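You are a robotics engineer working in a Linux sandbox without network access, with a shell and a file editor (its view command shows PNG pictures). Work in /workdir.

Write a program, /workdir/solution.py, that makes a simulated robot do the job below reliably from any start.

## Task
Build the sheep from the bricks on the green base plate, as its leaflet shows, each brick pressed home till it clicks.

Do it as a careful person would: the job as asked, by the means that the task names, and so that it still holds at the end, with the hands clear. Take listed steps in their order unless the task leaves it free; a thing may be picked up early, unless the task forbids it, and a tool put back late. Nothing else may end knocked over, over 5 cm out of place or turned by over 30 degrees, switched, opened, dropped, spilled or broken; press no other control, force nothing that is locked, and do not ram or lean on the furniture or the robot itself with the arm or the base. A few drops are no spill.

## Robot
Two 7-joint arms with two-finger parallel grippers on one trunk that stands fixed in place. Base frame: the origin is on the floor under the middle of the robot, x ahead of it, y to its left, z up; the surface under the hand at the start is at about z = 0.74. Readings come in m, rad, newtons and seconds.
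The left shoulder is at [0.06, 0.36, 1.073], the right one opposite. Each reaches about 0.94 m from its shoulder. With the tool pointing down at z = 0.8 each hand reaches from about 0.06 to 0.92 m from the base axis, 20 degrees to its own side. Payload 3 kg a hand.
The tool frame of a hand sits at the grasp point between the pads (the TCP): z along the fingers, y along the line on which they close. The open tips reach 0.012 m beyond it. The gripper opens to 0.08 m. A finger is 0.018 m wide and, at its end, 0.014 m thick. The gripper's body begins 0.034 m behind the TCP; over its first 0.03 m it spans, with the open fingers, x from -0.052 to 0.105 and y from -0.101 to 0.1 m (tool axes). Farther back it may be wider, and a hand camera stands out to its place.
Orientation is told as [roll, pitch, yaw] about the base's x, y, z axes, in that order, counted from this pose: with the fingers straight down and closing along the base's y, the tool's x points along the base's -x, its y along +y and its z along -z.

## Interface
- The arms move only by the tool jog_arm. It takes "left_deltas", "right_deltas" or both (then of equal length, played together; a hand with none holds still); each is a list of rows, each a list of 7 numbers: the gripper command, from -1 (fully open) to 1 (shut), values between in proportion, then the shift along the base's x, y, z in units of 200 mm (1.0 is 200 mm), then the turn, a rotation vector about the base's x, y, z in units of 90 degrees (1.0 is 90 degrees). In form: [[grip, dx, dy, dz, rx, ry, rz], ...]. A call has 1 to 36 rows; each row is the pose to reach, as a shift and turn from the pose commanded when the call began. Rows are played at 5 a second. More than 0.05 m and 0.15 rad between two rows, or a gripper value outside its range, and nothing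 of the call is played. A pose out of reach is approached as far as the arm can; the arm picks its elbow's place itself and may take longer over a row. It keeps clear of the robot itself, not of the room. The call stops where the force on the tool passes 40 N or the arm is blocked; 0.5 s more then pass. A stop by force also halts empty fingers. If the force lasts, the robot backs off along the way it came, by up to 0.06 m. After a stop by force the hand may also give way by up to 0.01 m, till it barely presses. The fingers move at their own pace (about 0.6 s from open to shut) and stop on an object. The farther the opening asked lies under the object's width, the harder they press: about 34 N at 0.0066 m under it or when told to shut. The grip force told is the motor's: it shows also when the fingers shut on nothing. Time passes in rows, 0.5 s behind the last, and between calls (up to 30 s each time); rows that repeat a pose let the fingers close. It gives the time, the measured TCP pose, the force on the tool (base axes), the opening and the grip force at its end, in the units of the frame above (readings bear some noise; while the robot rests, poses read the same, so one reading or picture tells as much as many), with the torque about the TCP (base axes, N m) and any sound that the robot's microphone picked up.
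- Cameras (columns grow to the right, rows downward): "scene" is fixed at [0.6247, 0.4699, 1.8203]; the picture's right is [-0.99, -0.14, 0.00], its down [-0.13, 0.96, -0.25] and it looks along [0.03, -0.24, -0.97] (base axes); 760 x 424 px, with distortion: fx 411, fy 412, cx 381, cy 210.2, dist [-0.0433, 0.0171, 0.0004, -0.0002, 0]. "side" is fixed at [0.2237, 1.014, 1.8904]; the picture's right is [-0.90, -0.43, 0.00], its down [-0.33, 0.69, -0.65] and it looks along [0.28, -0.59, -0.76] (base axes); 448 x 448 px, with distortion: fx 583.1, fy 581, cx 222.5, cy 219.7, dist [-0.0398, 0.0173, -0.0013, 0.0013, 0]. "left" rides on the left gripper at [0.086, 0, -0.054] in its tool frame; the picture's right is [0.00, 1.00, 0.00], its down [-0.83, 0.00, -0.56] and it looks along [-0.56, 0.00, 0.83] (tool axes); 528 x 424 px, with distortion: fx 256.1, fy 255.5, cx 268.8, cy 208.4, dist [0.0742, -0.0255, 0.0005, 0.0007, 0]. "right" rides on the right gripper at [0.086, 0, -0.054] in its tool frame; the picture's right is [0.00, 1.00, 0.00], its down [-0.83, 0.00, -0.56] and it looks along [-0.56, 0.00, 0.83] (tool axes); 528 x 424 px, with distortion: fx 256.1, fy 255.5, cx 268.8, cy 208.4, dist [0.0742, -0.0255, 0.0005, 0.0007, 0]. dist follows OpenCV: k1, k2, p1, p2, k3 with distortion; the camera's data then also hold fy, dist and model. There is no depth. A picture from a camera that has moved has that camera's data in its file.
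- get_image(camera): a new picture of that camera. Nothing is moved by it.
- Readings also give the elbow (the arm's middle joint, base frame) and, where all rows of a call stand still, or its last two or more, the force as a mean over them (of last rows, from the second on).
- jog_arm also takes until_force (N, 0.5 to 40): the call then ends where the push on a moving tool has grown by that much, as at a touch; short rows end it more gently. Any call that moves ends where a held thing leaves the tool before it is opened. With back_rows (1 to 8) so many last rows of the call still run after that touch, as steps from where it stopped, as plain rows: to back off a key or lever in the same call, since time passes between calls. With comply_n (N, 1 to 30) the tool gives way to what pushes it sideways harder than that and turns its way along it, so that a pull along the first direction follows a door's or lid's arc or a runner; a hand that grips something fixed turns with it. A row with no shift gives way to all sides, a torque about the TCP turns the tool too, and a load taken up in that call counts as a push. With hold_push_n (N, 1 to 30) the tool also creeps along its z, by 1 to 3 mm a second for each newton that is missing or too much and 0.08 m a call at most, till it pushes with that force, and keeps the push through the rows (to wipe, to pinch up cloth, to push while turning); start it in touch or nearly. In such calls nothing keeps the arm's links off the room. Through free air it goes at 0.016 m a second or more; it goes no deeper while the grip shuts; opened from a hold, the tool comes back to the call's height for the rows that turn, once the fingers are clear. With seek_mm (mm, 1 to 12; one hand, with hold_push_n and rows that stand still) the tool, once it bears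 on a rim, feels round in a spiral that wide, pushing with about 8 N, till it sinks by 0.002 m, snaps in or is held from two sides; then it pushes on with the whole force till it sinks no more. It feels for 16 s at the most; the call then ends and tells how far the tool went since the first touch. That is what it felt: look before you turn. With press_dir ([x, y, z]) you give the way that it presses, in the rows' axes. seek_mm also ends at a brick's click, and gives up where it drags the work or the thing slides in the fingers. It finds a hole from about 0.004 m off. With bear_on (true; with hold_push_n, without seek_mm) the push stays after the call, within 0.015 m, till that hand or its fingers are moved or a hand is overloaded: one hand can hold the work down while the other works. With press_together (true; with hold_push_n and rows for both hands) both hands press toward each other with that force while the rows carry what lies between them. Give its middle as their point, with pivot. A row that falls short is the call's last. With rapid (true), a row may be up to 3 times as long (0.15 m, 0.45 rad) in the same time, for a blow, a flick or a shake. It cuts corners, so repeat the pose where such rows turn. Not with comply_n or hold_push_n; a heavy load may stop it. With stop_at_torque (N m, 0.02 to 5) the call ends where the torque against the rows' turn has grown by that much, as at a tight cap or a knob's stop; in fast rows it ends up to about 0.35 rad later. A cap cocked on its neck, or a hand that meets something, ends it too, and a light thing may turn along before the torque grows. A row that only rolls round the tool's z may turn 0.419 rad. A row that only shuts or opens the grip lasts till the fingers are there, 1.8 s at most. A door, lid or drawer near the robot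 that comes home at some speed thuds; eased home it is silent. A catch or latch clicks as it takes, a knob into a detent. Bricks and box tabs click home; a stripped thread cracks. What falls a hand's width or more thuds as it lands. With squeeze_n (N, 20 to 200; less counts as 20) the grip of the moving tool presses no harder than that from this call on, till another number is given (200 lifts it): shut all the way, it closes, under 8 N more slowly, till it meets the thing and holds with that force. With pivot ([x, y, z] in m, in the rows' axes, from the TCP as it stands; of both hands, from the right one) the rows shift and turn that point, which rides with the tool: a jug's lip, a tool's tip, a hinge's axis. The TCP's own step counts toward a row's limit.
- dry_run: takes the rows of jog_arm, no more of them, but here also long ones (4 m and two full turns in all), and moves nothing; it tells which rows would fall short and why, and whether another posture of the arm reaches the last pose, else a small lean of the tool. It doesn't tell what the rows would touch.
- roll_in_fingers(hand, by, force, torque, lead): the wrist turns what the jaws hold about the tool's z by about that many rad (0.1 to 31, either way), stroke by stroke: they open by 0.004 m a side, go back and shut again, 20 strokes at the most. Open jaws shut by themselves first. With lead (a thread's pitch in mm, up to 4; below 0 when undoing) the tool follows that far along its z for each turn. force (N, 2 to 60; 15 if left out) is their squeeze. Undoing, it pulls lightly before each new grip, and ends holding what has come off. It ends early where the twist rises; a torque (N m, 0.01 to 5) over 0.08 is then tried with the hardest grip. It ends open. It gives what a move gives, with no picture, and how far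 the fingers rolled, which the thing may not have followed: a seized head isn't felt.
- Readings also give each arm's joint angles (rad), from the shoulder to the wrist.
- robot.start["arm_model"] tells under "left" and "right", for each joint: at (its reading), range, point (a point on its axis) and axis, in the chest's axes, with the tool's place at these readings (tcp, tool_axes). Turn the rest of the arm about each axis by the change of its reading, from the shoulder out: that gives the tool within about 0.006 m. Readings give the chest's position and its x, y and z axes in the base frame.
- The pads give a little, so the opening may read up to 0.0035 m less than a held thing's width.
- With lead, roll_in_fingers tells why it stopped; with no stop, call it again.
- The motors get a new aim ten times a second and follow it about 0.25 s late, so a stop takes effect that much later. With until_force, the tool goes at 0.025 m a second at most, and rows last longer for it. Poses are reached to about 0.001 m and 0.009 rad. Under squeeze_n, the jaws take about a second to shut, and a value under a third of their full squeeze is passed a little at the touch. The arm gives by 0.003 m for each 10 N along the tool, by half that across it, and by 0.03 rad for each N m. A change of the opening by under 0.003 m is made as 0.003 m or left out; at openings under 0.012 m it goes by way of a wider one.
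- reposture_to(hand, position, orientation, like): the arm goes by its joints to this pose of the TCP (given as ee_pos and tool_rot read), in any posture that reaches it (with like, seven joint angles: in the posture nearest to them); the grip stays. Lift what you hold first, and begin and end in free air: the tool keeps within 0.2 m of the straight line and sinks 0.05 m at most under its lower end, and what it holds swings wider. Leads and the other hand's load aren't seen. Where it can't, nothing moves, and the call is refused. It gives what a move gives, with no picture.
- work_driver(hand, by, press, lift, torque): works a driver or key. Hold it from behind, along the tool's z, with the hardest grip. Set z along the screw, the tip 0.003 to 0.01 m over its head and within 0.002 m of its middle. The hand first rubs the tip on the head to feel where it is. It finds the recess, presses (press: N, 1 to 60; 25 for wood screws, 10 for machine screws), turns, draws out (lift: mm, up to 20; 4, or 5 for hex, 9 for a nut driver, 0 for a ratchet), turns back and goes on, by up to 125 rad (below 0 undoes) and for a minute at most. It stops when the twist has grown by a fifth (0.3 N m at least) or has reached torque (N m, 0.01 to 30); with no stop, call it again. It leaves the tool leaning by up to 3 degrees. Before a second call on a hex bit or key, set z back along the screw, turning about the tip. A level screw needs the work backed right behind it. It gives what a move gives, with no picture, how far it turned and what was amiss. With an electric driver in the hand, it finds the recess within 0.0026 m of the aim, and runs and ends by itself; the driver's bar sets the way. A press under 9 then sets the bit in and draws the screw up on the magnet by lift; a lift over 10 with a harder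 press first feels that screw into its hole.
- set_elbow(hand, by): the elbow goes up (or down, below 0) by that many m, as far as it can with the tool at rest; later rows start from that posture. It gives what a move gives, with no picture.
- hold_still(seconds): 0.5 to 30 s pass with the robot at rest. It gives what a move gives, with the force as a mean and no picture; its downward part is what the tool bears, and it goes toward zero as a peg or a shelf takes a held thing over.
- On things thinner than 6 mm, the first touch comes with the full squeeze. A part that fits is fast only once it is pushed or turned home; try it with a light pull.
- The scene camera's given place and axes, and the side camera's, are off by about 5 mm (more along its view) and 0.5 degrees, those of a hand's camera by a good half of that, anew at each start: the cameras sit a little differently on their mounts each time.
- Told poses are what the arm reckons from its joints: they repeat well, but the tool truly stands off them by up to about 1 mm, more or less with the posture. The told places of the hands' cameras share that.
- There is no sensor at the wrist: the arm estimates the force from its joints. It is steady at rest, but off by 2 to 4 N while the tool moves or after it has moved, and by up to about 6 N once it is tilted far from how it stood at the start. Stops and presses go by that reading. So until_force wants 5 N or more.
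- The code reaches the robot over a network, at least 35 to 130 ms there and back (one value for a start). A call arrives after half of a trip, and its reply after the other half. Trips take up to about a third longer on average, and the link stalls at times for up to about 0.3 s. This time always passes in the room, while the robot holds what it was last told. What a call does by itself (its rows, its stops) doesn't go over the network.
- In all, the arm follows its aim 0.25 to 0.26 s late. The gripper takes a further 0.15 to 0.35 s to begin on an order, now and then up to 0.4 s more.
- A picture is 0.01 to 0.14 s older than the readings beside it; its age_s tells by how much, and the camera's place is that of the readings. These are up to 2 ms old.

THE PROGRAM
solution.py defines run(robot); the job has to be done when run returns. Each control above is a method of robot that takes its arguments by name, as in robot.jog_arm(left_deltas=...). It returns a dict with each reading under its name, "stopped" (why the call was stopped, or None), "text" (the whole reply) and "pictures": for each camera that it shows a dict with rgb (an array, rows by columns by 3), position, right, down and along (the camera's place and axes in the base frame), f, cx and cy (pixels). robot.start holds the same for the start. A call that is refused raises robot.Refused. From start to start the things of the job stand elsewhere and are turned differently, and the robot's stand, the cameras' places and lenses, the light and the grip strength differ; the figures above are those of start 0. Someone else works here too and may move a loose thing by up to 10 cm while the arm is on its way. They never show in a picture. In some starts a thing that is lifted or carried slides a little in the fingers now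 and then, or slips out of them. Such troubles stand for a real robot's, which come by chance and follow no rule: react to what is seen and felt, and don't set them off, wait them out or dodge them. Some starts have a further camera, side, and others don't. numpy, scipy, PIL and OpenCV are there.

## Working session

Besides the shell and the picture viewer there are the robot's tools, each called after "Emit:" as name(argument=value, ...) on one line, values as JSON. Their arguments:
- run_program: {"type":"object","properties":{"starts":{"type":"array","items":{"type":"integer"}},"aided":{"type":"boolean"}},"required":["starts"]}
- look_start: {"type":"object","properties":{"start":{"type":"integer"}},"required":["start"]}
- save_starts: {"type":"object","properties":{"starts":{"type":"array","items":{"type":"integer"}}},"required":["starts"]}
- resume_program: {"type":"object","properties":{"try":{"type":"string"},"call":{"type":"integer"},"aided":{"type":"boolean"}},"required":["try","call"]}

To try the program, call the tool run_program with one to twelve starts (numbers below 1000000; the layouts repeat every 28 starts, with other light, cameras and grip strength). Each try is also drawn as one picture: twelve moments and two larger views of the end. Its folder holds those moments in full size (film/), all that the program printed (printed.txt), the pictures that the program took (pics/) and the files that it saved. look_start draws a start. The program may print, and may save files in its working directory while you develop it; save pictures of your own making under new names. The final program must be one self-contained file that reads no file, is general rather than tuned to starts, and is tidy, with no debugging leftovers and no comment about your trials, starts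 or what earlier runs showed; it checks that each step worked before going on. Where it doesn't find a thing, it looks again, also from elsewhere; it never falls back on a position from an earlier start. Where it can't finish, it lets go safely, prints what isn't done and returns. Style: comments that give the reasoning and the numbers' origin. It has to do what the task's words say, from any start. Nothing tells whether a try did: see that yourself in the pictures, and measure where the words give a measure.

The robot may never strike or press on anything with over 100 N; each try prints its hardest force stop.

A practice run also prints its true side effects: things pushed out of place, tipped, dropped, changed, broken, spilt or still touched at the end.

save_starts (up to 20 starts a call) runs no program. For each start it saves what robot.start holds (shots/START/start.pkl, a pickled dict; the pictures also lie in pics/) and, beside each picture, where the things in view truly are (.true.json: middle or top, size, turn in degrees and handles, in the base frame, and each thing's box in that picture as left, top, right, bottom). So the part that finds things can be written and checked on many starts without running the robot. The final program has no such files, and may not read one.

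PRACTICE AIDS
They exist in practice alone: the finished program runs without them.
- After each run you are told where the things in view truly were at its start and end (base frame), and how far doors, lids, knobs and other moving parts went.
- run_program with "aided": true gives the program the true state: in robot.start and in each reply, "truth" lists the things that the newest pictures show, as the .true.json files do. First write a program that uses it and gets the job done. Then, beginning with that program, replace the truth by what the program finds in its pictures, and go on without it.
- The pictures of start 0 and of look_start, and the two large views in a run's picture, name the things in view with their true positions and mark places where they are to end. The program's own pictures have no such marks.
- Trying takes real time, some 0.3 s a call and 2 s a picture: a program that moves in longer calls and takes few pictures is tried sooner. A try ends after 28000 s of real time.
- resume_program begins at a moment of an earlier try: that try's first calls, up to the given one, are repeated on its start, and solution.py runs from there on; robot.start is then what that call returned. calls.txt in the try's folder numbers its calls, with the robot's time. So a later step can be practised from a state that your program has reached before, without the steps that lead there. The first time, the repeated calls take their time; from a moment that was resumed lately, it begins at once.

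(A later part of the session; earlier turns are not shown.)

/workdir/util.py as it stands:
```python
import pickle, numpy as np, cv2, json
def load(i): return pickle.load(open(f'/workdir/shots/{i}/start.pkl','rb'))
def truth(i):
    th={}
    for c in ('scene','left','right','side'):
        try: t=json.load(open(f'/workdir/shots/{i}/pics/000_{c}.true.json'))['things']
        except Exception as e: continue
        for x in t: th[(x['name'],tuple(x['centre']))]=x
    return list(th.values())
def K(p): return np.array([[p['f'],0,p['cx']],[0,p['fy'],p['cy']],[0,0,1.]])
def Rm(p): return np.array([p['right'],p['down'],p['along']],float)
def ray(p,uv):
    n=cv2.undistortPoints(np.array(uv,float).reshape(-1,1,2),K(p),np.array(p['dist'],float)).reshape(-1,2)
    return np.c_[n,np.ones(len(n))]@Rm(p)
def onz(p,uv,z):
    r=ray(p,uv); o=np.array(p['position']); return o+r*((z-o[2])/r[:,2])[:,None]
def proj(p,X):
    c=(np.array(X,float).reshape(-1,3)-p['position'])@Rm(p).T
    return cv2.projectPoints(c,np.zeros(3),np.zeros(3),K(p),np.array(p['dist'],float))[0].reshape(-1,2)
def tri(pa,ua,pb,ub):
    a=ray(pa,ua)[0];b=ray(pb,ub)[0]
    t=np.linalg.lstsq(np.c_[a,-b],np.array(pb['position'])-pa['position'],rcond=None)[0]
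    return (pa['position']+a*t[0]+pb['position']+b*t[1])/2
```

Emit:
run_program(starts=[0], aided=true)

```text
start 0: the program ran to its end; ended at 26 s after 20 calls; force stops 0; side effects: none; picture: runs/005_start0/film.png
truly, at the start (base frame, m): green base plate middle [0.678, 0.313, 0.745], turned 41.0 degrees; black two-by-two brick middle [0.625, 0.576, 0.752], turned 101.0 degrees; black two-by-two brick middle [0.467, -0.011, 0.752], turned 179.0 degrees; white two-by-six building plate middle [0.744, -0.069, 0.745], turned -66.0 degrees; white two-by-four brick middle [0.832, 0.516, 0.752], turned 71.0 degrees; white two-by-four brick middle [0.605, 0.495, 0.752], turned 12.0 degrees; white two-by-four brick middle [0.513, 0.304, 0.752], turned 99.0 degrees; white two-by-two sloped brick middle [0.503, 0.465, 0.752], turned 66.0 degrees; white two-by-two brick middle [0.443, 0.182, 0.752], turned 150.0 degrees; white two-by-four building plate middle [0.447, 0.384, 0.745], turned 86.0 degrees; red two-by-two building plate middle [0.562, 0.003, 0.745], turned -78.0 degrees; black two-by-three brick middle [0.525, 0.201, 0.752], turned -9.0 degrees; black one-by-four building plate middle [0.716, 0.491, 0.745], turned 132.0 degrees; black two-by-two sloped brick middle [0.511, 0.119, 0.752], turned 79.0 degrees; white one-by-two brick middle [0.402, 0.419, 0.752], turned -93.0 degrees; yellow round brick middle [0.547, -0.132, 0.752], turned -100.0 degrees
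truly, at the end (base frame, m): green base plate middle [0.678, 0.313, 0.745], turned 41.0 degrees; black two-by-two brick middle [0.625, 0.576, 0.752], turned 101.0 degrees; black two-by-two brick middle [0.467, -0.011, 0.752], turned 179.0 degrees; white two-by-six building plate middle [0.744, -0.069, 0.745], turned -66.0 degrees; white two-by-four brick middle [0.832, 0.516, 0.752], turned 71.0 degrees; white two-by-four brick middle [0.605, 0.495, 0.752], turned 12.0 degrees; white two-by-four brick middle [0.513, 0.304, 0.752], turned 99.0 degrees; white two-by-two sloped brick middle [0.503, 0.465, 0.752], turned 66.0 degrees; white two-by-two brick middle [0.443, 0.182, 0.752], turned 150.0 degrees; white two-by-four building plate middle [0.447, 0.384, 0.745], turned 86.0 degrees; red two-by-two building plate middle [0.562, 0.003, 0.745], turned -78.0 degrees; black two-by-three brick middle [0.525, 0.201, 0.752], turned -9.0 degrees; black one-by-four building plate middle [0.716, 0.491, 0.745], turned 132.0 degrees; black two-by-two sloped brick middle [0.511, 0.119, 0.752], turned 79.0 degrees; white one-by-two brick middle [0.402, 0.419, 0.752], turned -93.0 degrees; sheep leaflet middle [0.908, 0.237, 0.873], turned -91.0 degrees
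plate', 'centre': [0.678, 0.313, 0.745], 'size': [0.16, 0.096, 0.011], 'yaw': 41.0, 'tilt': 0, 'foot_top_z': [0.74, 0.751]}, {'name': 'black two-by-two brick', 'centre': [0.625, 0.576, 0.752], 'size': [0.032, 0.032, 0.023], 'yaw': 101.0, 'tilt': 0, 'foot_top_z': [0.74, 0.763]}, {'name': 'black two-by-two brick', 'centre': [0.467, -0.011, 0.752], 'size': [0.032, 0.032, 0.023], 'yaw': 179.0, 'tilt': 0, 'foot_top_z': [0.74, 0.763]}, {'name': 'white two-by-six building plate', 'centre': [0.744, -0.069, 0.745], 'size': [0.096, 0.032, 0.011], 'yaw': -66.0, 'tilt': 0, 'foot_top_z': [0.74, 0.751]}, {'name': 'white two-by-four brick', 'centre': [0.832, 0.516, 0.752], 'size': [0.064, 0.032, 0.023], 'yaw': 71.0, 'tilt': 0, 'foot_top_z': [0.74, 0.763]}, {'name': 'white two-by-four brick', 'centre': [0.605, 0.495, 0.752], 'size': [0.064, 0.032, 0.023], 'yaw': 12.0, 'tilt': 0, 'foot_top_z': [0.74, 0.763]}, {'name': 'white two-by-four brick', 'centre': [0.513, 0.304, 0.752], 'size': [0.064, 0.032, 0.023], 'yaw': 99.0, 'tilt': 0, 'foot_top_z': [0.74, 0.763]}, {'name': 'white two-by-two sloped brick', 'centre': [0.503, 0.465, 0.752], 'size': [0.032, 0.032, 0.023], 'yaw': 66.0, 'tilt': 0, 'foot_top_z': [0.74, 0.763]}, {'name': 'white two-by-two brick', 'centre': [0.443, 0.182, 0.752], 'size': [0.032, 0.032, 0.023], 'yaw': 150.0, 'tilt': 0, 'foot_top_z': [0.74, 0.763]}, {'name': 'white two-by-four building plate', 'centre': [0.447, 0.384, 0.745], 'size': [0.064, 0.032, 0.011], 'yaw': 86.0, 'tilt': 0, 'foot_top_z': [0.74, 0.751]}, {'name': 'red two-by-two building plate', 'centre': [0.562, 0.003, 0.745], 'size': [0.032, 0.032, 0.011], 'yaw': -78.0, 'tilt': 0, 'foot_top_z': [0.74, 0.751]}, {'name': 'black two-by-three brick', 'centre': [0.525, 0.201, 0.752], 'size': [0.048, 0.032, 0.023], 'yaw':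 -9.0, 'tilt': 0, 'foot_top_z': [0.74, 0.763]}, {'name': 'black one-by-four building plate', 'centre': [0.716, 0.491, 0.745], 'size': [0.064, 0.016, 0.011], 'yaw': 132.0, 'tilt': 0, 'foot_top_z': [0.74, 0.751]}, {'name': 'black two-by-two sloped brick', 'centre': [0.511, 0.119, 0.752], 'size': [0.032, 0.032, 0.023], 'yaw': 79.0, 'tilt': 0, 'foot_top_z': [0.74, 0.763]}, {'name': 'white one-by-two brick', 'centre': [0.402, 0.419, 0.752], 'size': [0.032, 0.016, 0.023], 'yaw': -93.0, 'tilt': 0, 'foot_top_z': [0.74, 0.763]}, {'name': 'yellow round brick', 'centre': [0.547, -0.132, 0.752], 'size': [0.032, 0.032, 0.023], 'yaw': -100.0, 'tilt': 0, 'foot_top_z': [0.74, 0.763]}], 'pictures': {}}
```

```bash
cd /workdir; cut -c1-700 runs/005_start0/printed.txt | grep -v "^left_\|^right_" | head -30; python3 - <<'E'
from util import *
L=pickle.load(open('runs/005_start0/out.pkl','rb'))
f=lambda k:L[k][1]['rgb'][::-1,::-1,::-1]
cv2.imwrite('pics/a.png',np.vstack([np.hstack([f(0),f(1),f(3)]),np.hstack([f(5),f(7),f(9)]),np.hstack([f(2),f(4),f(6)])]))
E
```

```text
None [0.5, 0.2998, 0.9998] [0.0, 0.002, 0.0] 0.08
None [0.4997, 0.1237, 1.0811] [0.0, -0.978, 1.571] 0.08
None [0.5, 0.3002, 0.9997] [0.002, -0.002, 1.571] 0.08
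None [0.5002, 0.3003, 1.0005] [-0.003, 0.001, 1.571] 0.0317
None [0.5002, 0.3003, 1.0005] [-0.003, 0.001, 1.571] 0.0
None [0.5, 0.2992, 1.0] [0.003, 0.0, 0.0] 0.0319
None [0.4998, 0.2997, 0.9996] [0.002, 0.002, -1.573] 0.0319
None [0.4996, 0.3004, 0.9996] [0.002, 0.0, -0.002] 0.0319
clock: 26.0
left joints allow a turn about the tool's z of: [3.84, -2.094]
chest position: [0.0001, 0.0001, 1.073]
chest axes: [[1.0, 0.0, 0.0], [0.0, 1.0, 0.0], [0.0, 0.0, 1.0]]
[{'name': 'green base plate', 'centre': [0.678, 0.313, 0.745], 'size': [0.16, 0.096, 0.011], 'yaw': 41.0, 'tilt': 0, 'foot_top_z': [0.74, 0.751]}, {'name': 'black two-by-two brick', 'centre': [0.625, 0.576, 0.752], 'size': [0.032, 0.032, 0.023], 'yaw': 101.0, 'tilt': 0, 'foot_top_z': [0.74, 0.763]}, {'name': 'black two-by-two brick', 'centre': [0.467, -0.011, 0.752], 'size': [0.032, 0.032, 0.023], 'yaw': 179.0, 'tilt': 0, 'foot_top_z': [0.74, 0.763]}, {'name': 'white two-by-six building plate', 'centre': [0.744, -0.069, 0.745], 'size': [0.096, 0.032, 0.011], 'yaw': -66.0, 'tilt': 0, 'foot_top_z': [0.74, 0.751]}, {'name': 'white two-by-four brick', 'centre': [0.832, 0.516, 0.752], 'size': [0.
{'stopped': None, 'text': 'left hand would fall short: row 2 (row 2: the arm is stretched; short by 0.048 m and 0.0 rad; no clear posture reaches the last pose from here)', 'left hand would fall short': 'row 2 (row 2: the arm is stretched; short by 0.048 m and 0.0 rad; no clear posture reaches the last pose from here)', 'truth': [{'name': 'green base plate', 'centre': [0.678, 0.313, 0.745], 'size': [0.16, 0.096, 0.011], 'yaw': 41.0, 'tilt': 0, 'foot_top_z': [0.74, 0.751]}, {'name': 'black two-by-two brick', 'centre': [0.625, 0.576, 0.752], 'size': [0.032, 0.032, 0.023], 'yaw': 101.0, 'tilt': 0, 'foot_top_z': [0.74, 0.763]}, {'name':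 'black two-by-two brick', 'centre': [0.467, -0.011, 0.752],
```

View /workdir/pics/a.png

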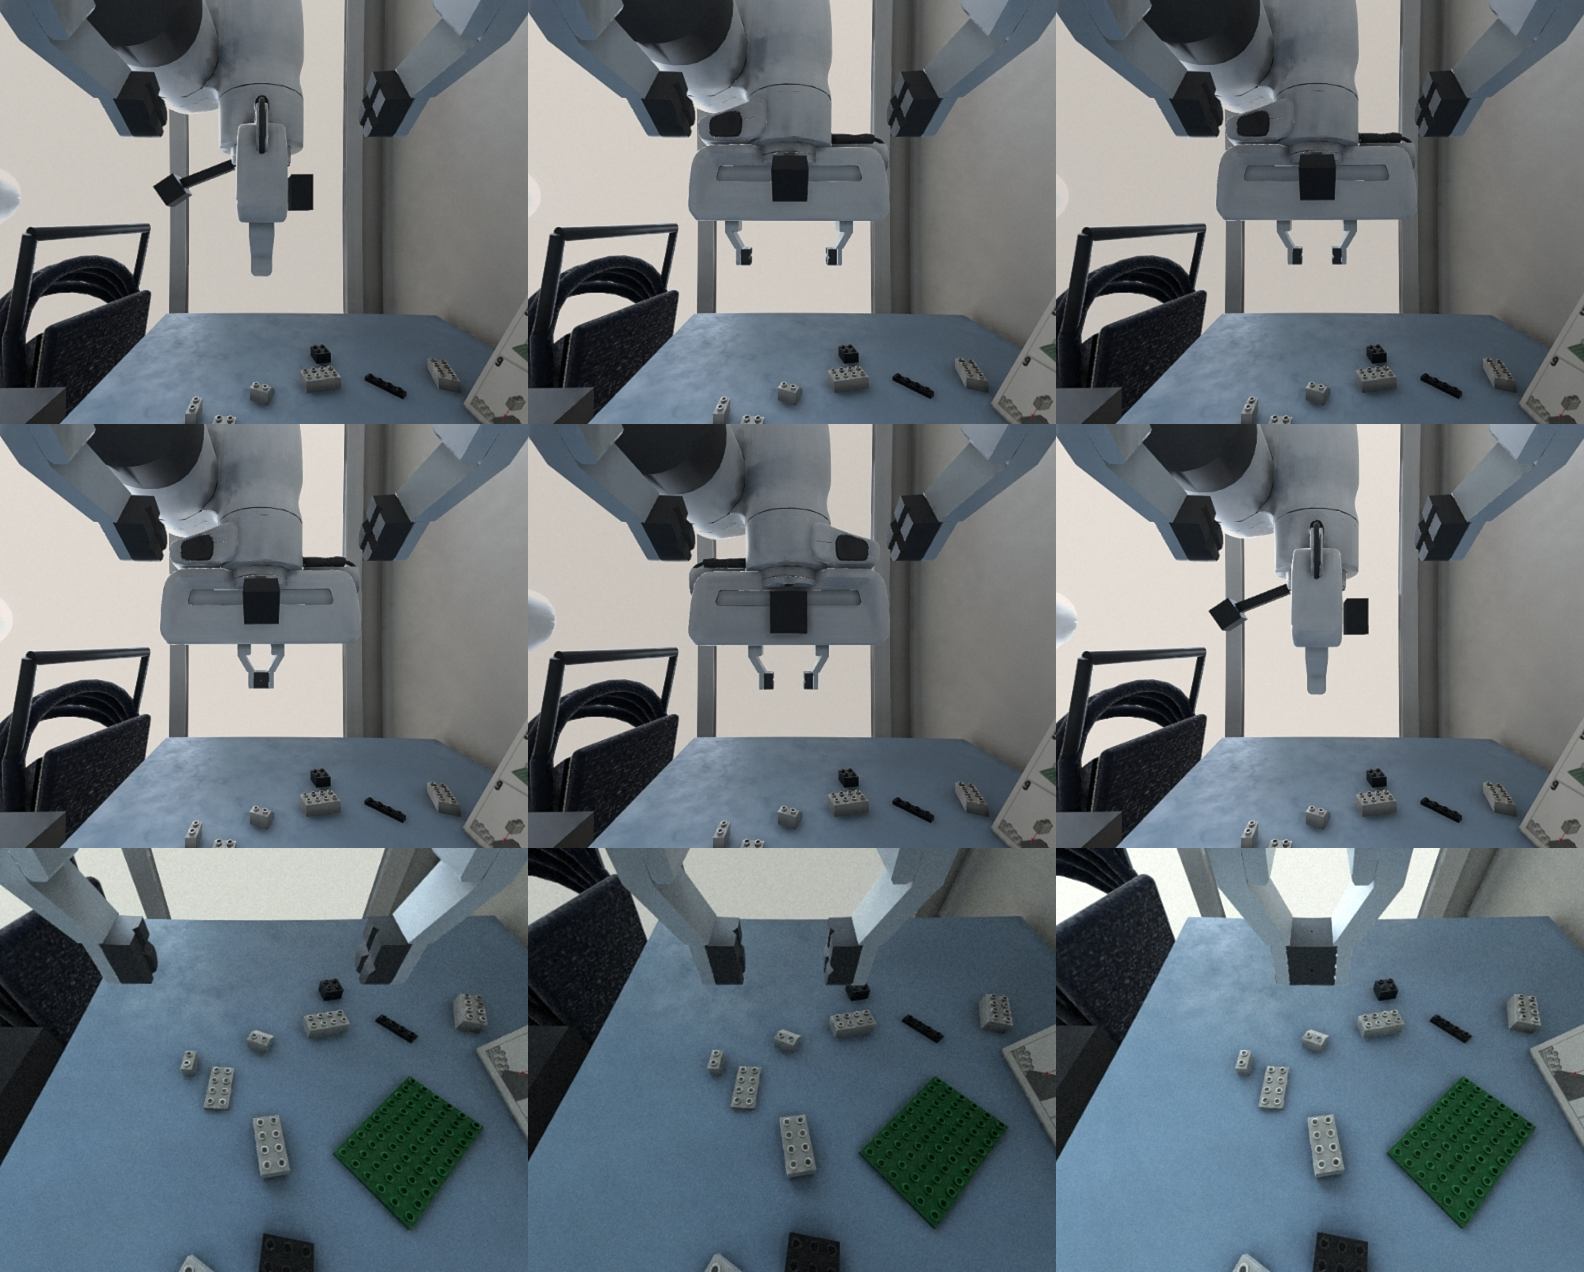

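```bash
cd /workdir
cat > dev.py <<'E'
import numpy as np, pickle
from scipy.spatial.transform import Rotation as Rot
R0=np.diag([-1.,1,-1])
def pose(r,h): return np.array(r[h+'_ee_pos']), Rot.from_euler('xyz',r[h+'_tool_rot']).as_matrix()@R0
def E(s,a): return Rot.from_euler(s,a,degrees=True).as_matrix()
STD={'stopped','text','clock','pictures','truth','chest position','chest axes'}
class D:
    def __init__(s,robot): s.robot=robot; s.r=robot.start; s.out=[]; s.g={'left':-1,'right':-1}; s.truth=robot.start.get('truth')
    def show(s,tag,h='left'):
        r=s.r
        print(tag,r['clock'],r['stopped'],r[h+'_ee_pos'],r[h+'_tool_rot'],'F',r[h+'_contact_force'],'T',r[h+'_ft_torque'],'o',r[h+'_opening'],r[h+'_grip_force'],{k:v for k,v in r.items() if k not in STD and not k.startswith(('left_','right_')) and 'joints allow' not in k})
    def move(s,h,p=None,R=None,g=None,extra=1,step=0.04,tag='',**kw):
        p0,Ra=pose(s.r,h)
        if g is not None: s.g[h]=g
        d=np.zeros(3) if p is None else np.array(p)-p0; w=np.zeros(3) if R is None else Rot.from_matrix(R@Ra.T).as_rotvec()
        n=int(max(1,np.ceil(np.linalg.norm(d)/step),np.ceil(np.linalg.norm(w)/0.12)))
        rows=[[s.g[h],*(d*k/n/0.2),*(w*k/n/(np.pi/2))] for k in range(1,n+1)]
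        rows+=[rows[-1]]*extra
        s.r=s.robot.jog_arm(**{h+'_deltas':rows},**kw)
        if tag: s.show(tag,h)
        return s.r
    def shot(s,c,tag=''):
        g=s.robot.get_image(camera=c); s.truth=g.get('truth'); s.out.append(dict(cam=c,pic=g['pictures'][c],r={k:v for k,v in s.r.items() if k not in('pictures','truth','text')},truth=s.truth,tag=tag))
    def save(s): pickle.dump(s.out,open('out.pkl','wb'))
E
cat dev.py > solution.py; cat >> solution.py <<'E'
def wrap(a,m): return (a+m/2)%m-m/2
def run(robot):
    d=D(robot); T=robot.start['truth']; L='left'
    d.move('right',[0.45,-0.35,1.05],R0)
    bp=T[0]; Rp=E('z',bp['yaw']); c=np.array(bp['centre']); c[2]=0.74
    P=[('black two-by-two brick',0,-32,0,3),('black two-by-two brick',1,32,0,3),('white two-by-six building plate',0,0,3,1)]
    for n,k,x,lv,ht in P:
        b=[t for t in T if t['name']==n][k]
        if np.hypot(b['centre'][0]-.06,b['centre'][1]-.36)>0.79:
            b=[t for t in T if t['name']=='white two-by-four building plate'][0]
        R=E('z',wrap(b['yaw'],90 if 'by-two b' in n else 180))@R0
        gz=0.0125 if ht==1 else 0.018
        p=np.array([*b['centre'][:2],0.74+gz])
        d.move(L,p+[0,0,0.08],R,g=0.3*-1); d.shot(L,'hover')
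        d.move(L,p,R,step=0.02,tag='down'); d.shot(L,'down')
        d.move(L,g=1,tag='grip')
        d.move(L,p+[0,0,0.1],R,tag='up'); d.shot(L,'held')
        R=E('z',wrap(bp['yaw'],180))@R0
        q=c+Rp@[x/1000,0,0.0064*(1+lv)+gz]
        d.move(L,q+[0,0,0.08],R)
        d.move(L,q+[0,0,0.012],R,tag='above'); d.shot(L,'above')
        d.move(L,q+[0,0,0.008],R,tag='above')
        for z in (0.005,0.003,0.002,0.001,0.0,-0.001,-0.002,-0.003,-0.004,-0.005):
            d.r=robot.jog_arm(left_deltas=[[1,0,0,(-0.002 if z>0.0025 else -0.001)/0.2,0,0,0]]*3); d.show('dz %.4f'%(d.r['left_ee_pos'][2]-q[2]))
            if 'click' in d.r['text']: print(d.r['text'].split('\n')[-3:]); break
        d.shot(L,'in')
        d.move(L,g=-0.3,tag='open')
        d.move(L,q+[0,0,0.06],R); d.shot(L,'after')
        print([t for t in d.truth if np.linalg.norm(np.array(t['centre'][:2])-c[:2])<0.06])
    d.save()
E
```

```text
(no output)
```

Emit:
run_program(starts=[0], aided=true)

```text
start 0: the program ran to its end; ended at 88 s after 76 calls; force stops 0; side effects: none; picture: runs/006_start0/film.png
truly, at the start (base frame, m): green base plate middle [0.678, 0.313, 0.745], turned 41.0 degrees; black two-by-two brick middle [0.625, 0.576, 0.752], turned 101.0 degrees; black two-by-two brick middle [0.467, -0.011, 0.752], turned 179.0 degrees; white two-by-six building plate middle [0.744, -0.069, 0.745], turned -66.0 degrees; white two-by-four brick middle [0.832, 0.516, 0.752], turned 71.0 degrees; white two-by-four brick middle [0.605, 0.495, 0.752], turned 12.0 degrees; white two-by-four brick middle [0.513, 0.304, 0.752], turned 99.0 degrees; white two-by-two sloped brick middle [0.503, 0.465, 0.752], turned 66.0 degrees; white two-by-two brick middle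 [0.443, 0.182, 0.752], turned 150.0 degrees; white two-by-four building plate middle [0.447, 0.384, 0.745], turned 86.0 degrees; red two-by-two building plate middle [0.562, 0.003, 0.745], turned -78.0 degrees; black two-by-three brick middle [0.525, 0.201, 0.752], turned -9.0 degrees; black one-by-four building plate middle [0.716, 0.491, 0.745], turned 132.0 degrees; black two-by-two sloped brick middle [0.511, 0.119, 0.752], turned 79.0 degrees; white one-by-two brick middle [0.402, 0.419, 0.752], turned -93.0 degrees; yellow round brick middle [0.547, -0.132, 0.752], turned -100.0 degrees
truly, at the end (base frame, m): green base plate middle [0.685, 0.305, 0.745], turned 39.0 degrees; black two-by-two brick middle [0.661, 0.285, 0.76], turned 129.0 degrees; black two-by-two brick middle [0.383, -0.004, 0.752], turned 179.0 degrees; white two-by-six building plate middle [0.744, -0.069, 0.745], turned -66.0 degrees; white two-by-four brick middle [0.832, 0.516, 0.752], turned 71.0 degrees; white two-by-four brick middle [0.605, 0.495, 0.752], turned 12.0 degrees; white two-by-four brick middle [0.513, 0.304, 0.752], turned 99.0 degrees; white two-by-two sloped brick middle [0.503, 0.465, 0.752], turned 66.0 degrees; white two-by-two brick middle [0.443, 0.182, 0.752], turned 150.0 degrees; white two-by-four building plate middle [0.684, 0.317, 0.765], turned 39.0 degrees; red two-by-two building plate middle [0.562, 0.003, 0.745], turned -78.0 degrees; black two-by-three brick middle [0.525, 0.201, 0.752], turned -9.0 degrees; black one-by-four building plate middle [0.716, 0.491, 0.745], turned 132.0 degrees; black two-by-two sloped brick middle [0.511, 0.119, 0.752], turned 79.0 degrees; white one-by-two brick middle [0.402, 0.419, 0.752], turned -93.0 degrees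; yellow round brick middle [0.547, -0.132, 0.752], turned -100.0 degrees
 0.761], 'size': [0.032, 0.032, 0.023], 'yaw': 129.0, 'tilt': 0, 'foot_top_z': [0.749, 0.772]}]
down 64.1 None [0.4475, 0.3838, 0.7528] [0.0, 0.0, 1.501] F [0.6, 0.7, -0.2] T [-0.09, 0.09, 0.24] o 0.0517 0.0 {}
grip 65.6 None [0.4471, 0.3839, 0.7529] [-0.002, 0.0, 1.501] F [0.8, 0.6, -0.2] T [-0.07, 0.11, 0.22] o 0.0307 34.2 {}
up 67.0 None [0.4469, 0.3849, 0.8521] [0.002, 0.004, 1.503] F [0.7, -0.6, 0.3] T [0.09, 0.01, 0.1] o 0.0307 33.8 {}
above 70.8 None [0.6777, 0.3136, 0.7908] [-0.004, 0.0, 0.716] F [1.9, 0.0, 0.5] T [-0.1, 0.22, 0.09] o 0.0307 34.5 {}
above 71.9 None [0.678, 0.3123, 0.7858] [-0.004, 0.0, 0.716] F [-0.1, 0.6, 0.7] T [-0.21, 0.04, 0.01] o 0.0307 34.5 {}
dz 0.0069 73.1 None [0.6783, 0.3124, 0.785] [-0.005, 0.002, 0.716] F [1.0, -0.1, 2.8] T [-0.21, 0.17, 0.03] o 0.0307 34.3 {}
dz 0.0068 74.3 None [0.6788, 0.3125, 0.7849] [0.0, 0.002, 0.714] F [-0.5, 0.2, 6.5] T [-0.25, 0.15, -0.02] o 0.0307 34.1 {}
dz 0.0061 75.6 None [0.6794, 0.3127, 0.7842] [0.0, 0.002, 0.714] F [1.4, 1.2, 7.9] T [-0.34, 0.3, -0.02] o 0.0307 33.7 {}
dz 0.0060 76.9 None [0.6794, 0.3128, 0.7841] [-0.002, 0.0, 0.714] F [1.9, 1.0, 8.6] T [-0.36, 0.29, 0.0] o 0.0307 34.0 {}
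dz 0.0056 78.1 None [0.6799, 0.313, 0.7837] [-0.002, 0.0, 0.714] F [2.8, 1.0, 9.5] T [-0.32, 0.32, 0.01] o 0.0307 33.5 {}
dz 0.0053 79.3 None [0.6802, 0.3133, 0.7834] [-0.003, 0.0, 0.716] F [3.0, 2.3, 11.3] T [-0.47, 0.24, 0.04] o 0.0307 34.6 {}
dz 0.0048 80.6 None [0.6801, 0.3134, 0.7829] [-0.005, 0.002, 0.714] F [1.8, 2.5, 13.3] T [-0.51, 0.29, 0.02] o 0.0307 34.4 {}
dz 0.0043 81.8 None [0.68, 0.3136, 0.7824] [-0.005, 0.002, 0.714] F [1.7, 2.7, 13.4] T [-0.53, 0.29, 0.01] o 0.0307 33.5 {}
dz 0.0030 83.0 None [0.6798, 0.3136, 0.7811] [-0.002, 0.002, 0.714] F [0.5, 1.6, 12.7] T [-0.31, 0.18, 0.02] o 0.0309 34.3 {}
dz 0.0022 84.2 None [0.68, 0.3137, 0.7803] [0.0, 0.0, 0.714] F [-0.2, 3.1, 13.4] T [-0.28, 0.17, -0.01] o 0.0309 34.1 {}
open 86.2 None [0.6798, 0.3137, 0.7803] [0.0, 0.0, 0.714] F [1.0, 0.3, -0.5] T [-0.12, 0.12, 0.03] o 0.0519 0.1 {}
[{'name': 'green base plate', 'centre': [0.685, 0.305, 0.745], 'size': [0.16, 0.096, 0.011], 'yaw': 39.0, 'tilt': 0, 'foot_top_z': [0.74, 0.751]}, {'name': 'black two-by-two brick', 'centre': [0.661, 0.285, 0.76], 'size': [0.032, 0.032, 0.023], 'yaw': 129.0, 'tilt': 6, 'foot_top_z': [0.746, 0.773]}, {'name': 'white two-by-four building plate', 'centre': [0.684, 0.317, 0.765], 'size': [0.064, 0.032, 0.011], 'yaw': 39.0, 'tilt': 23, 'foot_top_z': [0.748, 0.782]}]
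```

```bash
cd /workdir; cut -c1-600 runs/006_start0/printed.txt
```

```text
down 7.2 None [0.6248, 0.5755, 0.7581] [0.005, 0.002, 0.194] F [0.4, 0.6, 0.6] T [-0.02, 0.04, 0.17] o 0.0521 0.1 {}
grip 9.3 None [0.6248, 0.5755, 0.7584] [0.005, 0.002, 0.194] F [0.6, 0.1, 0.1] T [0.01, 0.05, 0.18] o 0.0309 33.9 {}
up 10.7 None [0.6254, 0.5758, 0.8584] [-0.003, -0.007, 0.185] F [0.1, -1.0, 0.4] T [0.12, -0.01, 0.09] o 0.0309 33.8 {}
above 14.5 None [0.6543, 0.2932, 0.7756] [0.004, -0.002, 0.724] F [-0.1, 0.6, -1.3] T [-0.1, 0.09, 0.14] o 0.0309 33.9 {}
above 15.8 None [0.6535, 0.2919, 0.7728] [0.003, 0.0, 0.714] F [0.4, 0.5, 0.1] T [-0.08, 0.16, 0.2] o 0.0309 33.8 {}
dz 0.0064 17.0 None [0.6534, 0.2918, 0.7708] [0.003, 0.0, 0.714] F [0.4, -0.3, -0.5] T [-0.02, 0.08, 0.19] o 0.0309 33.5 {}
dz 0.0045 18.2 None [0.6533, 0.292, 0.7689] [0.003, 0.0, 0.714] F [1.2, -0.7, 1.1] T [0.0, 0.17, 0.26] o 0.0309 34.0 {}
dz 0.0038 19.4 None [0.6533, 0.2921, 0.7682] [0.003, 0.0, 0.714] F [1.1, -0.7, 1.3] T [-0.02, 0.16, 0.27] o 0.0309 33.6 {}
dz 0.0038 20.7 None [0.6533, 0.2921, 0.7682] [0.003, 0.0, 0.714] F [0.7, -0.6, 3.3] T [-0.01, 0.17, 0.27] o 0.0309 34.1 {}
dz 0.0036 21.9 None [0.6533, 0.292, 0.768] [0.003, 0.0, 0.714] F [-0.2, -0.5, 4.9] T [-0.01, 0.2, 0.27] o 0.0309 33.8 {}
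dz 0.0035 23.1 None [0.6535, 0.292, 0.7679] [0.003, 0.0, 0.714] F [-1.0, -0.4, 7.3] T [0.0, 0.2, 0.25] o 0.0309 33.6 {}
dz 0.0033 24.4 None [0.6537, 0.292, 0.7677] [0.002, 0.0, 0.714] F [-1.5, -0.3, 9.5] T [-0.01, 0.22, 0.27] o 0.0309 34.2 {}
dz 0.0029 25.6 None [0.6543, 0.2919, 0.7673] [0.002, -0.002, 0.714] F [-2.2, 0.3, 11.3] T [-0.05, 0.23, 0.25] o 0.0309 34.0 {}
dz 0.0027 26.8 None [0.6543, 0.2919, 0.7671] [0.002, -0.002, 0.714] F [-1.3, 0.7, 13.0] T [-0.04, 0.2, 0.25] o 0.0309 33.7 {}
dz 0.0027 28.0 None [0.6543, 0.2919, 0.7671] [0.002, -0.002, 0.714] F [-1.2, 0.7, 13.0] T [-0.04, 0.2, 0.24] o 0.0309 33.5 {}
open 29.8 None [0.6541, 0.292, 0.7671] [0.003, 0.0, 0.714] F [0.7, -0.8, 1.2] T [0.0, 0.13, 0.21] o 0.0519 0.1 {}
[{'name': 'green base plate', 'centre': [0.679, 0.313, 0.745], 'size': [0.16, 0.096, 0.011], 'yaw': 41.0, 'tilt': 0, 'foot_top_z': [0.74, 0.751]}, {'name': 'black two-by-two brick', 'centre': [0.655, 0.292, 0.761], 'size': [0.032, 0.032, 0.023], 'yaw': 131.0, 'tilt': 0, 'foot_top_z': [0.749, 0.772]}]
down 35.7 None [0.4668, -0.0112, 0.7574] [0.002, -0.004, -0.016] F [0.1, 0.2, 0.7] T [0.03, 0.15, 0.08] o 0.0519 0.0 {}
grip 37.4 None [0.4666, -0.0112, 0.7572] [0.0, 0.005, -0.017] F [0.7, -0.1, -0.4] T [0.08, 0.25, 0.11] o 0.0 26.8 {}
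up 38.9 None [0.4673, -0.0104, 0.8584] [-0.005, -0.004, -0.018] F [1.4, -0.4, -0.6] T [0.02, 0.15, 0.1] o 0.0 26.5 {}
above 43.3 None [0.7025, 0.3339, 0.7758] [0.002, 0.0, 0.714] F [0.2, 1.2, -1.0] T [-0.24, 0.02, 0.05] o 0.0 26.6 {}
above 44.4 None [0.7025, 0.3338, 0.7725] [0.002, 0.0, 0.714] F [-0.4, 0.8, 0.2] T [-0.14, -0.05, 0.08] o 0.0 25.7 {}
dz 0.0064 45.6 None [0.7025, 0.334, 0.7708] [0.002, 0.0, 0.714] F [1.2, 0.0, 0.5] T [-0.06, 0.14, 0.12] o 0.0 26.5 {}
dz 0.0043 46.9 None [0.7026, 0.3341, 0.7687] [0.002, 0.0, 0.714] F [1.3, -0.7, -0.2] T [0.02, 0.14, 0.16] o 0.0 26.7 {}
dz 0.0033 48.1 None [0.7026, 0.3339, 0.7677] [0.002, 0.0, 0.714] F [1.9, -0.6, -0.1] T [0.01, 0.18, 0.16] o 0.0 26.4 {}
dz 0.0022 49.3 None [0.7025, 0.334, 0.7666] [0.002, 0.0, 0.714] F [0.5, -0.1, 0.0] T [-0.02, 0.03, 0.13] o 0.0 26.4 {}
dz 0.0013 50.5 None [0.7026, 0.334, 0.7657] [0.002, 0.0, 0.714] F [-0.4, 0.6, 0.7] T [-0.11, -0.08, 0.15] o 0.0 26.6 {}
dz 0.0004 51.7 None [0.7027, 0.3341, 0.7648] [0.002, 0.0, 0.714] F [1.1, 0.2, 0.5] T [-0.1, 0.05, 0.13] o 0.0 26.7 {}
dz -0.0006 53.0 None [0.7026, 0.3341, 0.7638] [0.002, 0.0, 0.714] F [0.4, 0.2, -0.1] T [-0.1, 0.02, 0.12] o 0.0 26.3 {}
dz -0.0014 54.2 None [0.7026, 0.3338, 0.763] [0.002, 0.0, 0.714] F [2.1, 0.9, 0.6] T [-0.14, 0.17, 0.13] o 0.0 26.4 {}
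dz -0.0015 55.4 None [0.7026, 0.3338, 0.7629] [0.002, 0.0, 0.714] F [2.2, 0.9, 3.1] T [-0.16, 0.16, 0.12] o 0.0 27.0 {}
dz -0.0015 56.6 None [0.7024, 0.3338, 0.7629] [0.002, 0.0, 0.714] F [0.9, 1.1, 5.5] T [-0.17, 0.16, 0.13] o 0.0 26.7 {}
open 58.8 None [0.7022, 0.3338, 0.763] [0.002, 0.0, 0.714] F [2.0, 0.9, 0.1] T [-0.13, 0.16, 0.11] o 0.0517 0.1 {}
[{'name': 'green base plate', 'centre': [0.686, 0.305, 0.745], 'size': [0.16, 0.096, 0.011], 'yaw': 39.0, 'tilt': 0, 'foot_top_z': [0.74, 0.751]}, {'name': 'black two-by-two brick', 'centre': [0.661, 0.285, 0.761], 'size': [0.032, 0.032, 0.023], 'yaw': 129.0, 'tilt': 0, 'foot_top_z': [0.749, 0.772]}]
down 64.1 None [0.4475, 0.3838, 0.7528] [0.0, 0.0, 1.501] F [0.6, 0.7, -0.2] T [-0.09, 0.09, 0.24] o 0.0517 0.0 {}
grip 65.6 None [0.4471, 0.3839, 0.7529] [-0.002, 0.0, 1.501] F [0.8, 0.6, -0.2] T [-0.07, 0.11, 0.22] o 0.0307 34.2 {}
up 67.0 None [0.4469, 0.3849, 0.8521] [0.002, 0.004, 1.503] F [0.7, -0.6, 0.3] T [0.09, 0.01, 0.1] o 0.0307 33.8 {}
above 70.8 None [0.6777, 0.3136, 0.7908] [-0.004, 0.0, 0.716] F [1.9, 0.0, 0.5] T [-0.1, 0.22, 0.09] o 0.0307 34.5 {}
above 71.9 None [0.678, 0.3123, 0.7858] [-0.004, 0.0, 0.716] F [-0.1, 0.6, 0.7] T [-0.21, 0.04, 0.01] o 0.0307 34.5 {}
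dz 0.0069 73.1 None [0.6783, 0.3124, 0.785] [-0.005, 0.002, 0.716] F [1.0, -0.1, 2.8] T [-0.21, 0.17, 0.03] o 0.0307 34.3 {}
dz 0.0068 74.3 None [0.6788, 0.3125, 0.7849] [0.0, 0.002, 0.714] F [-0.5, 0.2, 6.5] T [-0.25, 0.15, -0.02] o 0.0307 34.1 {}
dz 0.0061 75.6 None [0.6794, 0.3127, 0.7842] [0.0, 0.002, 0.714] F [1.4, 1.2, 7.9] T [-0.34, 0.3, -0.02] o 0.0307 33.7 {}
dz 0.0060 76.9 None [0.6794, 0.3128, 0.7841] [-0.002, 0.0, 0.714] F [1.9, 1.0, 8.6] T [-0.36, 0.29, 0.0] o 0.0307 34.0 {}
dz 0.0056 78.1 None [0.6799, 0.313, 0.7837] [-0.002, 0.0, 0.714] F [2.8, 1.0, 9.5] T [-0.32, 0.32, 0.01] o 0.0307 33.5 {}
dz 0.0053 79.3 None [0.6802, 0.3133, 0.7834] [-0.003, 0.0, 0.716] F [3.0, 2.3, 11.3] T [-0.47, 0.24, 0.04] o 0.0307 34.6 {}
dz 0.0048 80.6 None [0.6801, 0.3134, 0.7829] [-0.005, 0.002, 0.714] F [1.8, 2.5, 13.3] T [-0.51, 0.29, 0.02] o 0.0307 34.4 {}
dz 0.0043 81.8 None [0.68, 0.3136, 0.7824] [-0.005, 0.002, 0.714] F [1.7, 2.7, 13.4] T [-0.53, 0.29, 0.01] o 0.0307 33.5 {}
dz 0.0030 83.0 None [0.6798, 0.3136, 0.7811] [-0.002, 0.002, 0.714] F [0.5, 1.6, 12.7] T [-0.31, 0.18, 0.02] o 0.0309 34.3 {}
dz 0.0022 84.2 None [0.68, 0.3137, 0.7803] [0.0, 0.0, 0.714] F [-0.2, 3.1, 13.4] T [-0.28, 0.17, -0.01] o 0.0309 34.1 {}
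open 86.2 None [0.6798, 0.3137, 0.7803] [0.0, 0.0, 0.714] F [1.0, 0.3, -0.5] T [-0.12, 0.12, 0.03] o 0.0519 0.1 {}
[{'name': 'green base plate', 'centre': [0.685, 0.305, 0.745], 'size': [0.16, 0.096, 0.011], 'yaw': 39.0, 'tilt': 0, 'foot_top_z': [0.74, 0.751]}, {'name': 'black two-by-two brick', 'centre': [0.661, 0.285, 0.76], 'size': [0.032, 0.032, 0.023], 'yaw': 129.0, 'tilt': 6, 'foot_top_z': [0.746, 0.773]}, {'name': 'white two-by-four building plate', 'centre': [0.684, 0.317, 0.765], 'size': [0.064, 0.032, 0.011], 'yaw': 39.0, 'tilt': 23, 'foot_top_z': [0.748, 0.782]}]
```

```bash
cd /workdir; python3 - <<'E'
from util import *
L=pickle.load(open('runs/006_start0/out.pkl','rb'))
print([x['tag'] for x in L])
f=lambda k:L[k]['pic']['rgb'][::-1,::-1,::-1]
cv2.imwrite('pics/a.png',np.vstack([np.hstack([f(0),f(1),f(2)]),np.hstack([f(3),f(5),f(6)]),np.hstack([f(12),f(14),f(15)])]))
E
```

```text
['hover', 'down', 'held', 'above', 'in', 'after', 'hover', 'down', 'held', 'above', 'in', 'after', 'hover', 'down', 'held', 'above', 'in', 'after']
```

View /workdir/pics/a.png

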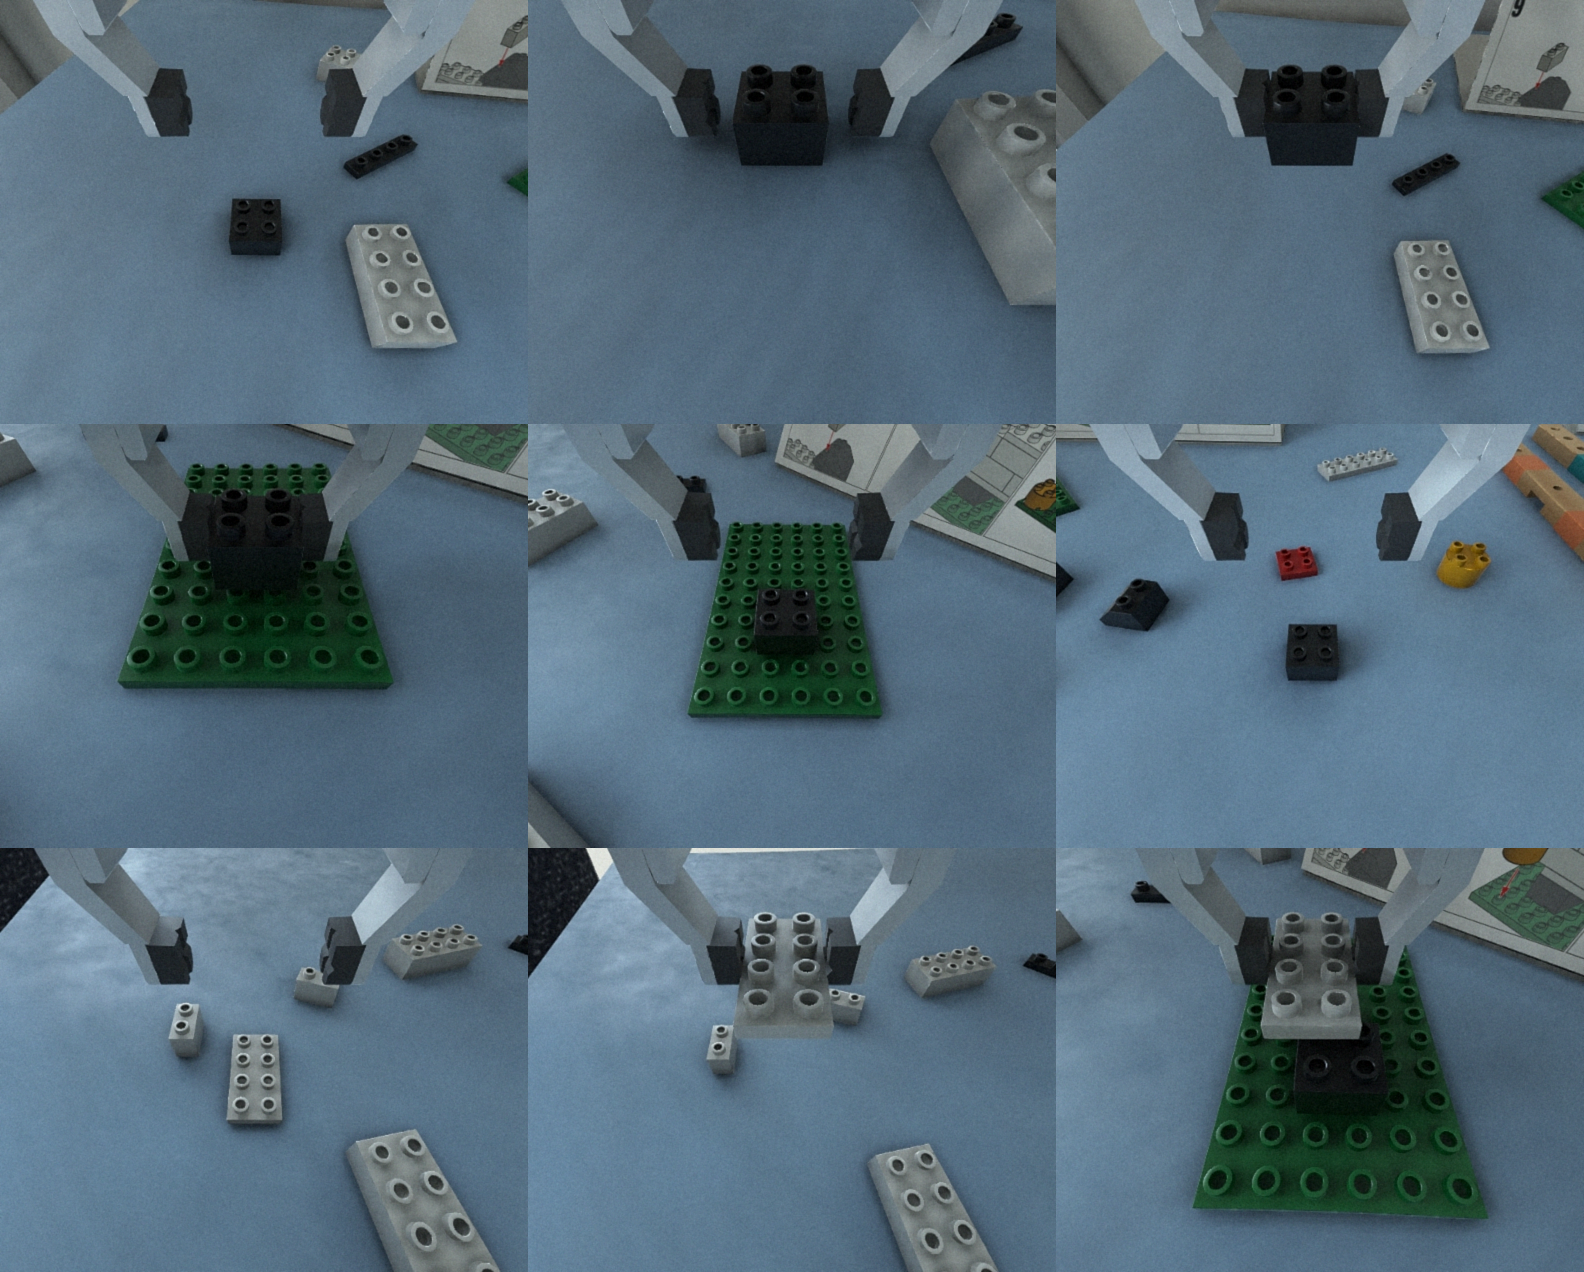

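```bash
cd /workdir
cat dev.py > solution.py; cat >> solution.py <<'E'
def wrap(a,m): return (a+m/2)%m-m/2
P=[('black two-by-two brick',-32,0,0,3,90),('black two-by-two brick',32,0,0,3,90),('white two-by-six building plate',0,0,3,1,180),
('white two-by-four brick',-32,0,4,3,180),('white two-by-four brick',32,0,4,3,180),
('white two-by-two sloped brick',-48,0,7,3,180),('white two-by-four brick',0,0,7,3,180),('white two-by-two brick',48,0,7,3,90),
('white two-by-four building plate',0,0,10,1,180),('red two-by-two building plate',48,0,10,1,90),('black two-by-three brick',56,0,11,3,180),
('black one-by-four building plate',40,0,14,1,-180),('black two-by-two sloped brick',64,0,14,3,180),('white one-by-two brick',40,0,15,3,-180)]
def run(robot):
    d=D(robot); L='left'
    d.move('right',[0.45,-0.45,1.05],R0)
    for n,x,y,lv,ht,sym in P:
        for att in range(3):
            d.shot('scene'); T=d.truth; bp=T[0]
            c=np.array(bp['centre']); c[2]=0.74
            bs=[t for t in T if t['name']==n and t['centre'][2]<0.7535]
            if not bs:
                d.move(L,[0.3,0.5,1.0]); continue
            b=bs[0]
            R=E('z',wrap(b['yaw']+(90 if sym<0 else 0)-30,abs(sym))+30)@R0
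            gz=0.0127 if ht==1 else 0.019
            p=np.array([*b['centre'][:2],0.74+gz]); op=-1 if 'one-by-four' in n else -0.2
            d.move(L,p+[0,0,0.19],R,g=op)
            d.move(L,p+[0,0,0.05],R,g=op); d.shot(L,'hover '+n)
            d.move(L,p,R,step=0.02); d.shot(L,'down '+n)
            d.move(L,g=1,tag='grip '+n)
            d.move(L,p+[0,0,0.15],R)
            if d.r['left_opening']>0.01: break
        d.shot(L,'held '+n)
        Rp=E('z',bp['yaw']);R=E('z',wrap(bp['yaw']-30,180)+30)@R0
        q=c+Rp@[x/1000,0,0.0064*(1+lv)+gz]
        d.move(L,[*q[:2],0.92],R)
        d.move(L,q+[0,0,0.012],R,step=0.03); d.shot(L,'above '+n)
        d.move(L,q+[0,0,0.007],R,tag='above')
        d.r=robot.jog_arm(left_deltas=[[1,0,0,0,0,0,0]]*10,hold_push_n=30,seek_mm=3); d.show('seek dz %.4f'%(d.r['left_ee_pos'][2]-q[2]))
        d.shot(L,'in '+n)
        d.move(L,g=op,tag='open')
        d.move(L,q+[0,0,0.06],R); d.shot(L,'after '+n)
        d.move(L,[*q[:2],0.93],R)
        print([(t['name'],t['centre'],t['yaw'],t['tilt'],t['foot_top_z']) for t in d.truth if np.linalg.norm(np.array(t['centre'][:2])-q[:2])<0.02 and t['name']==n or 'base' in t['name']])
        d.save()
E
```

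```text
(no output)
```

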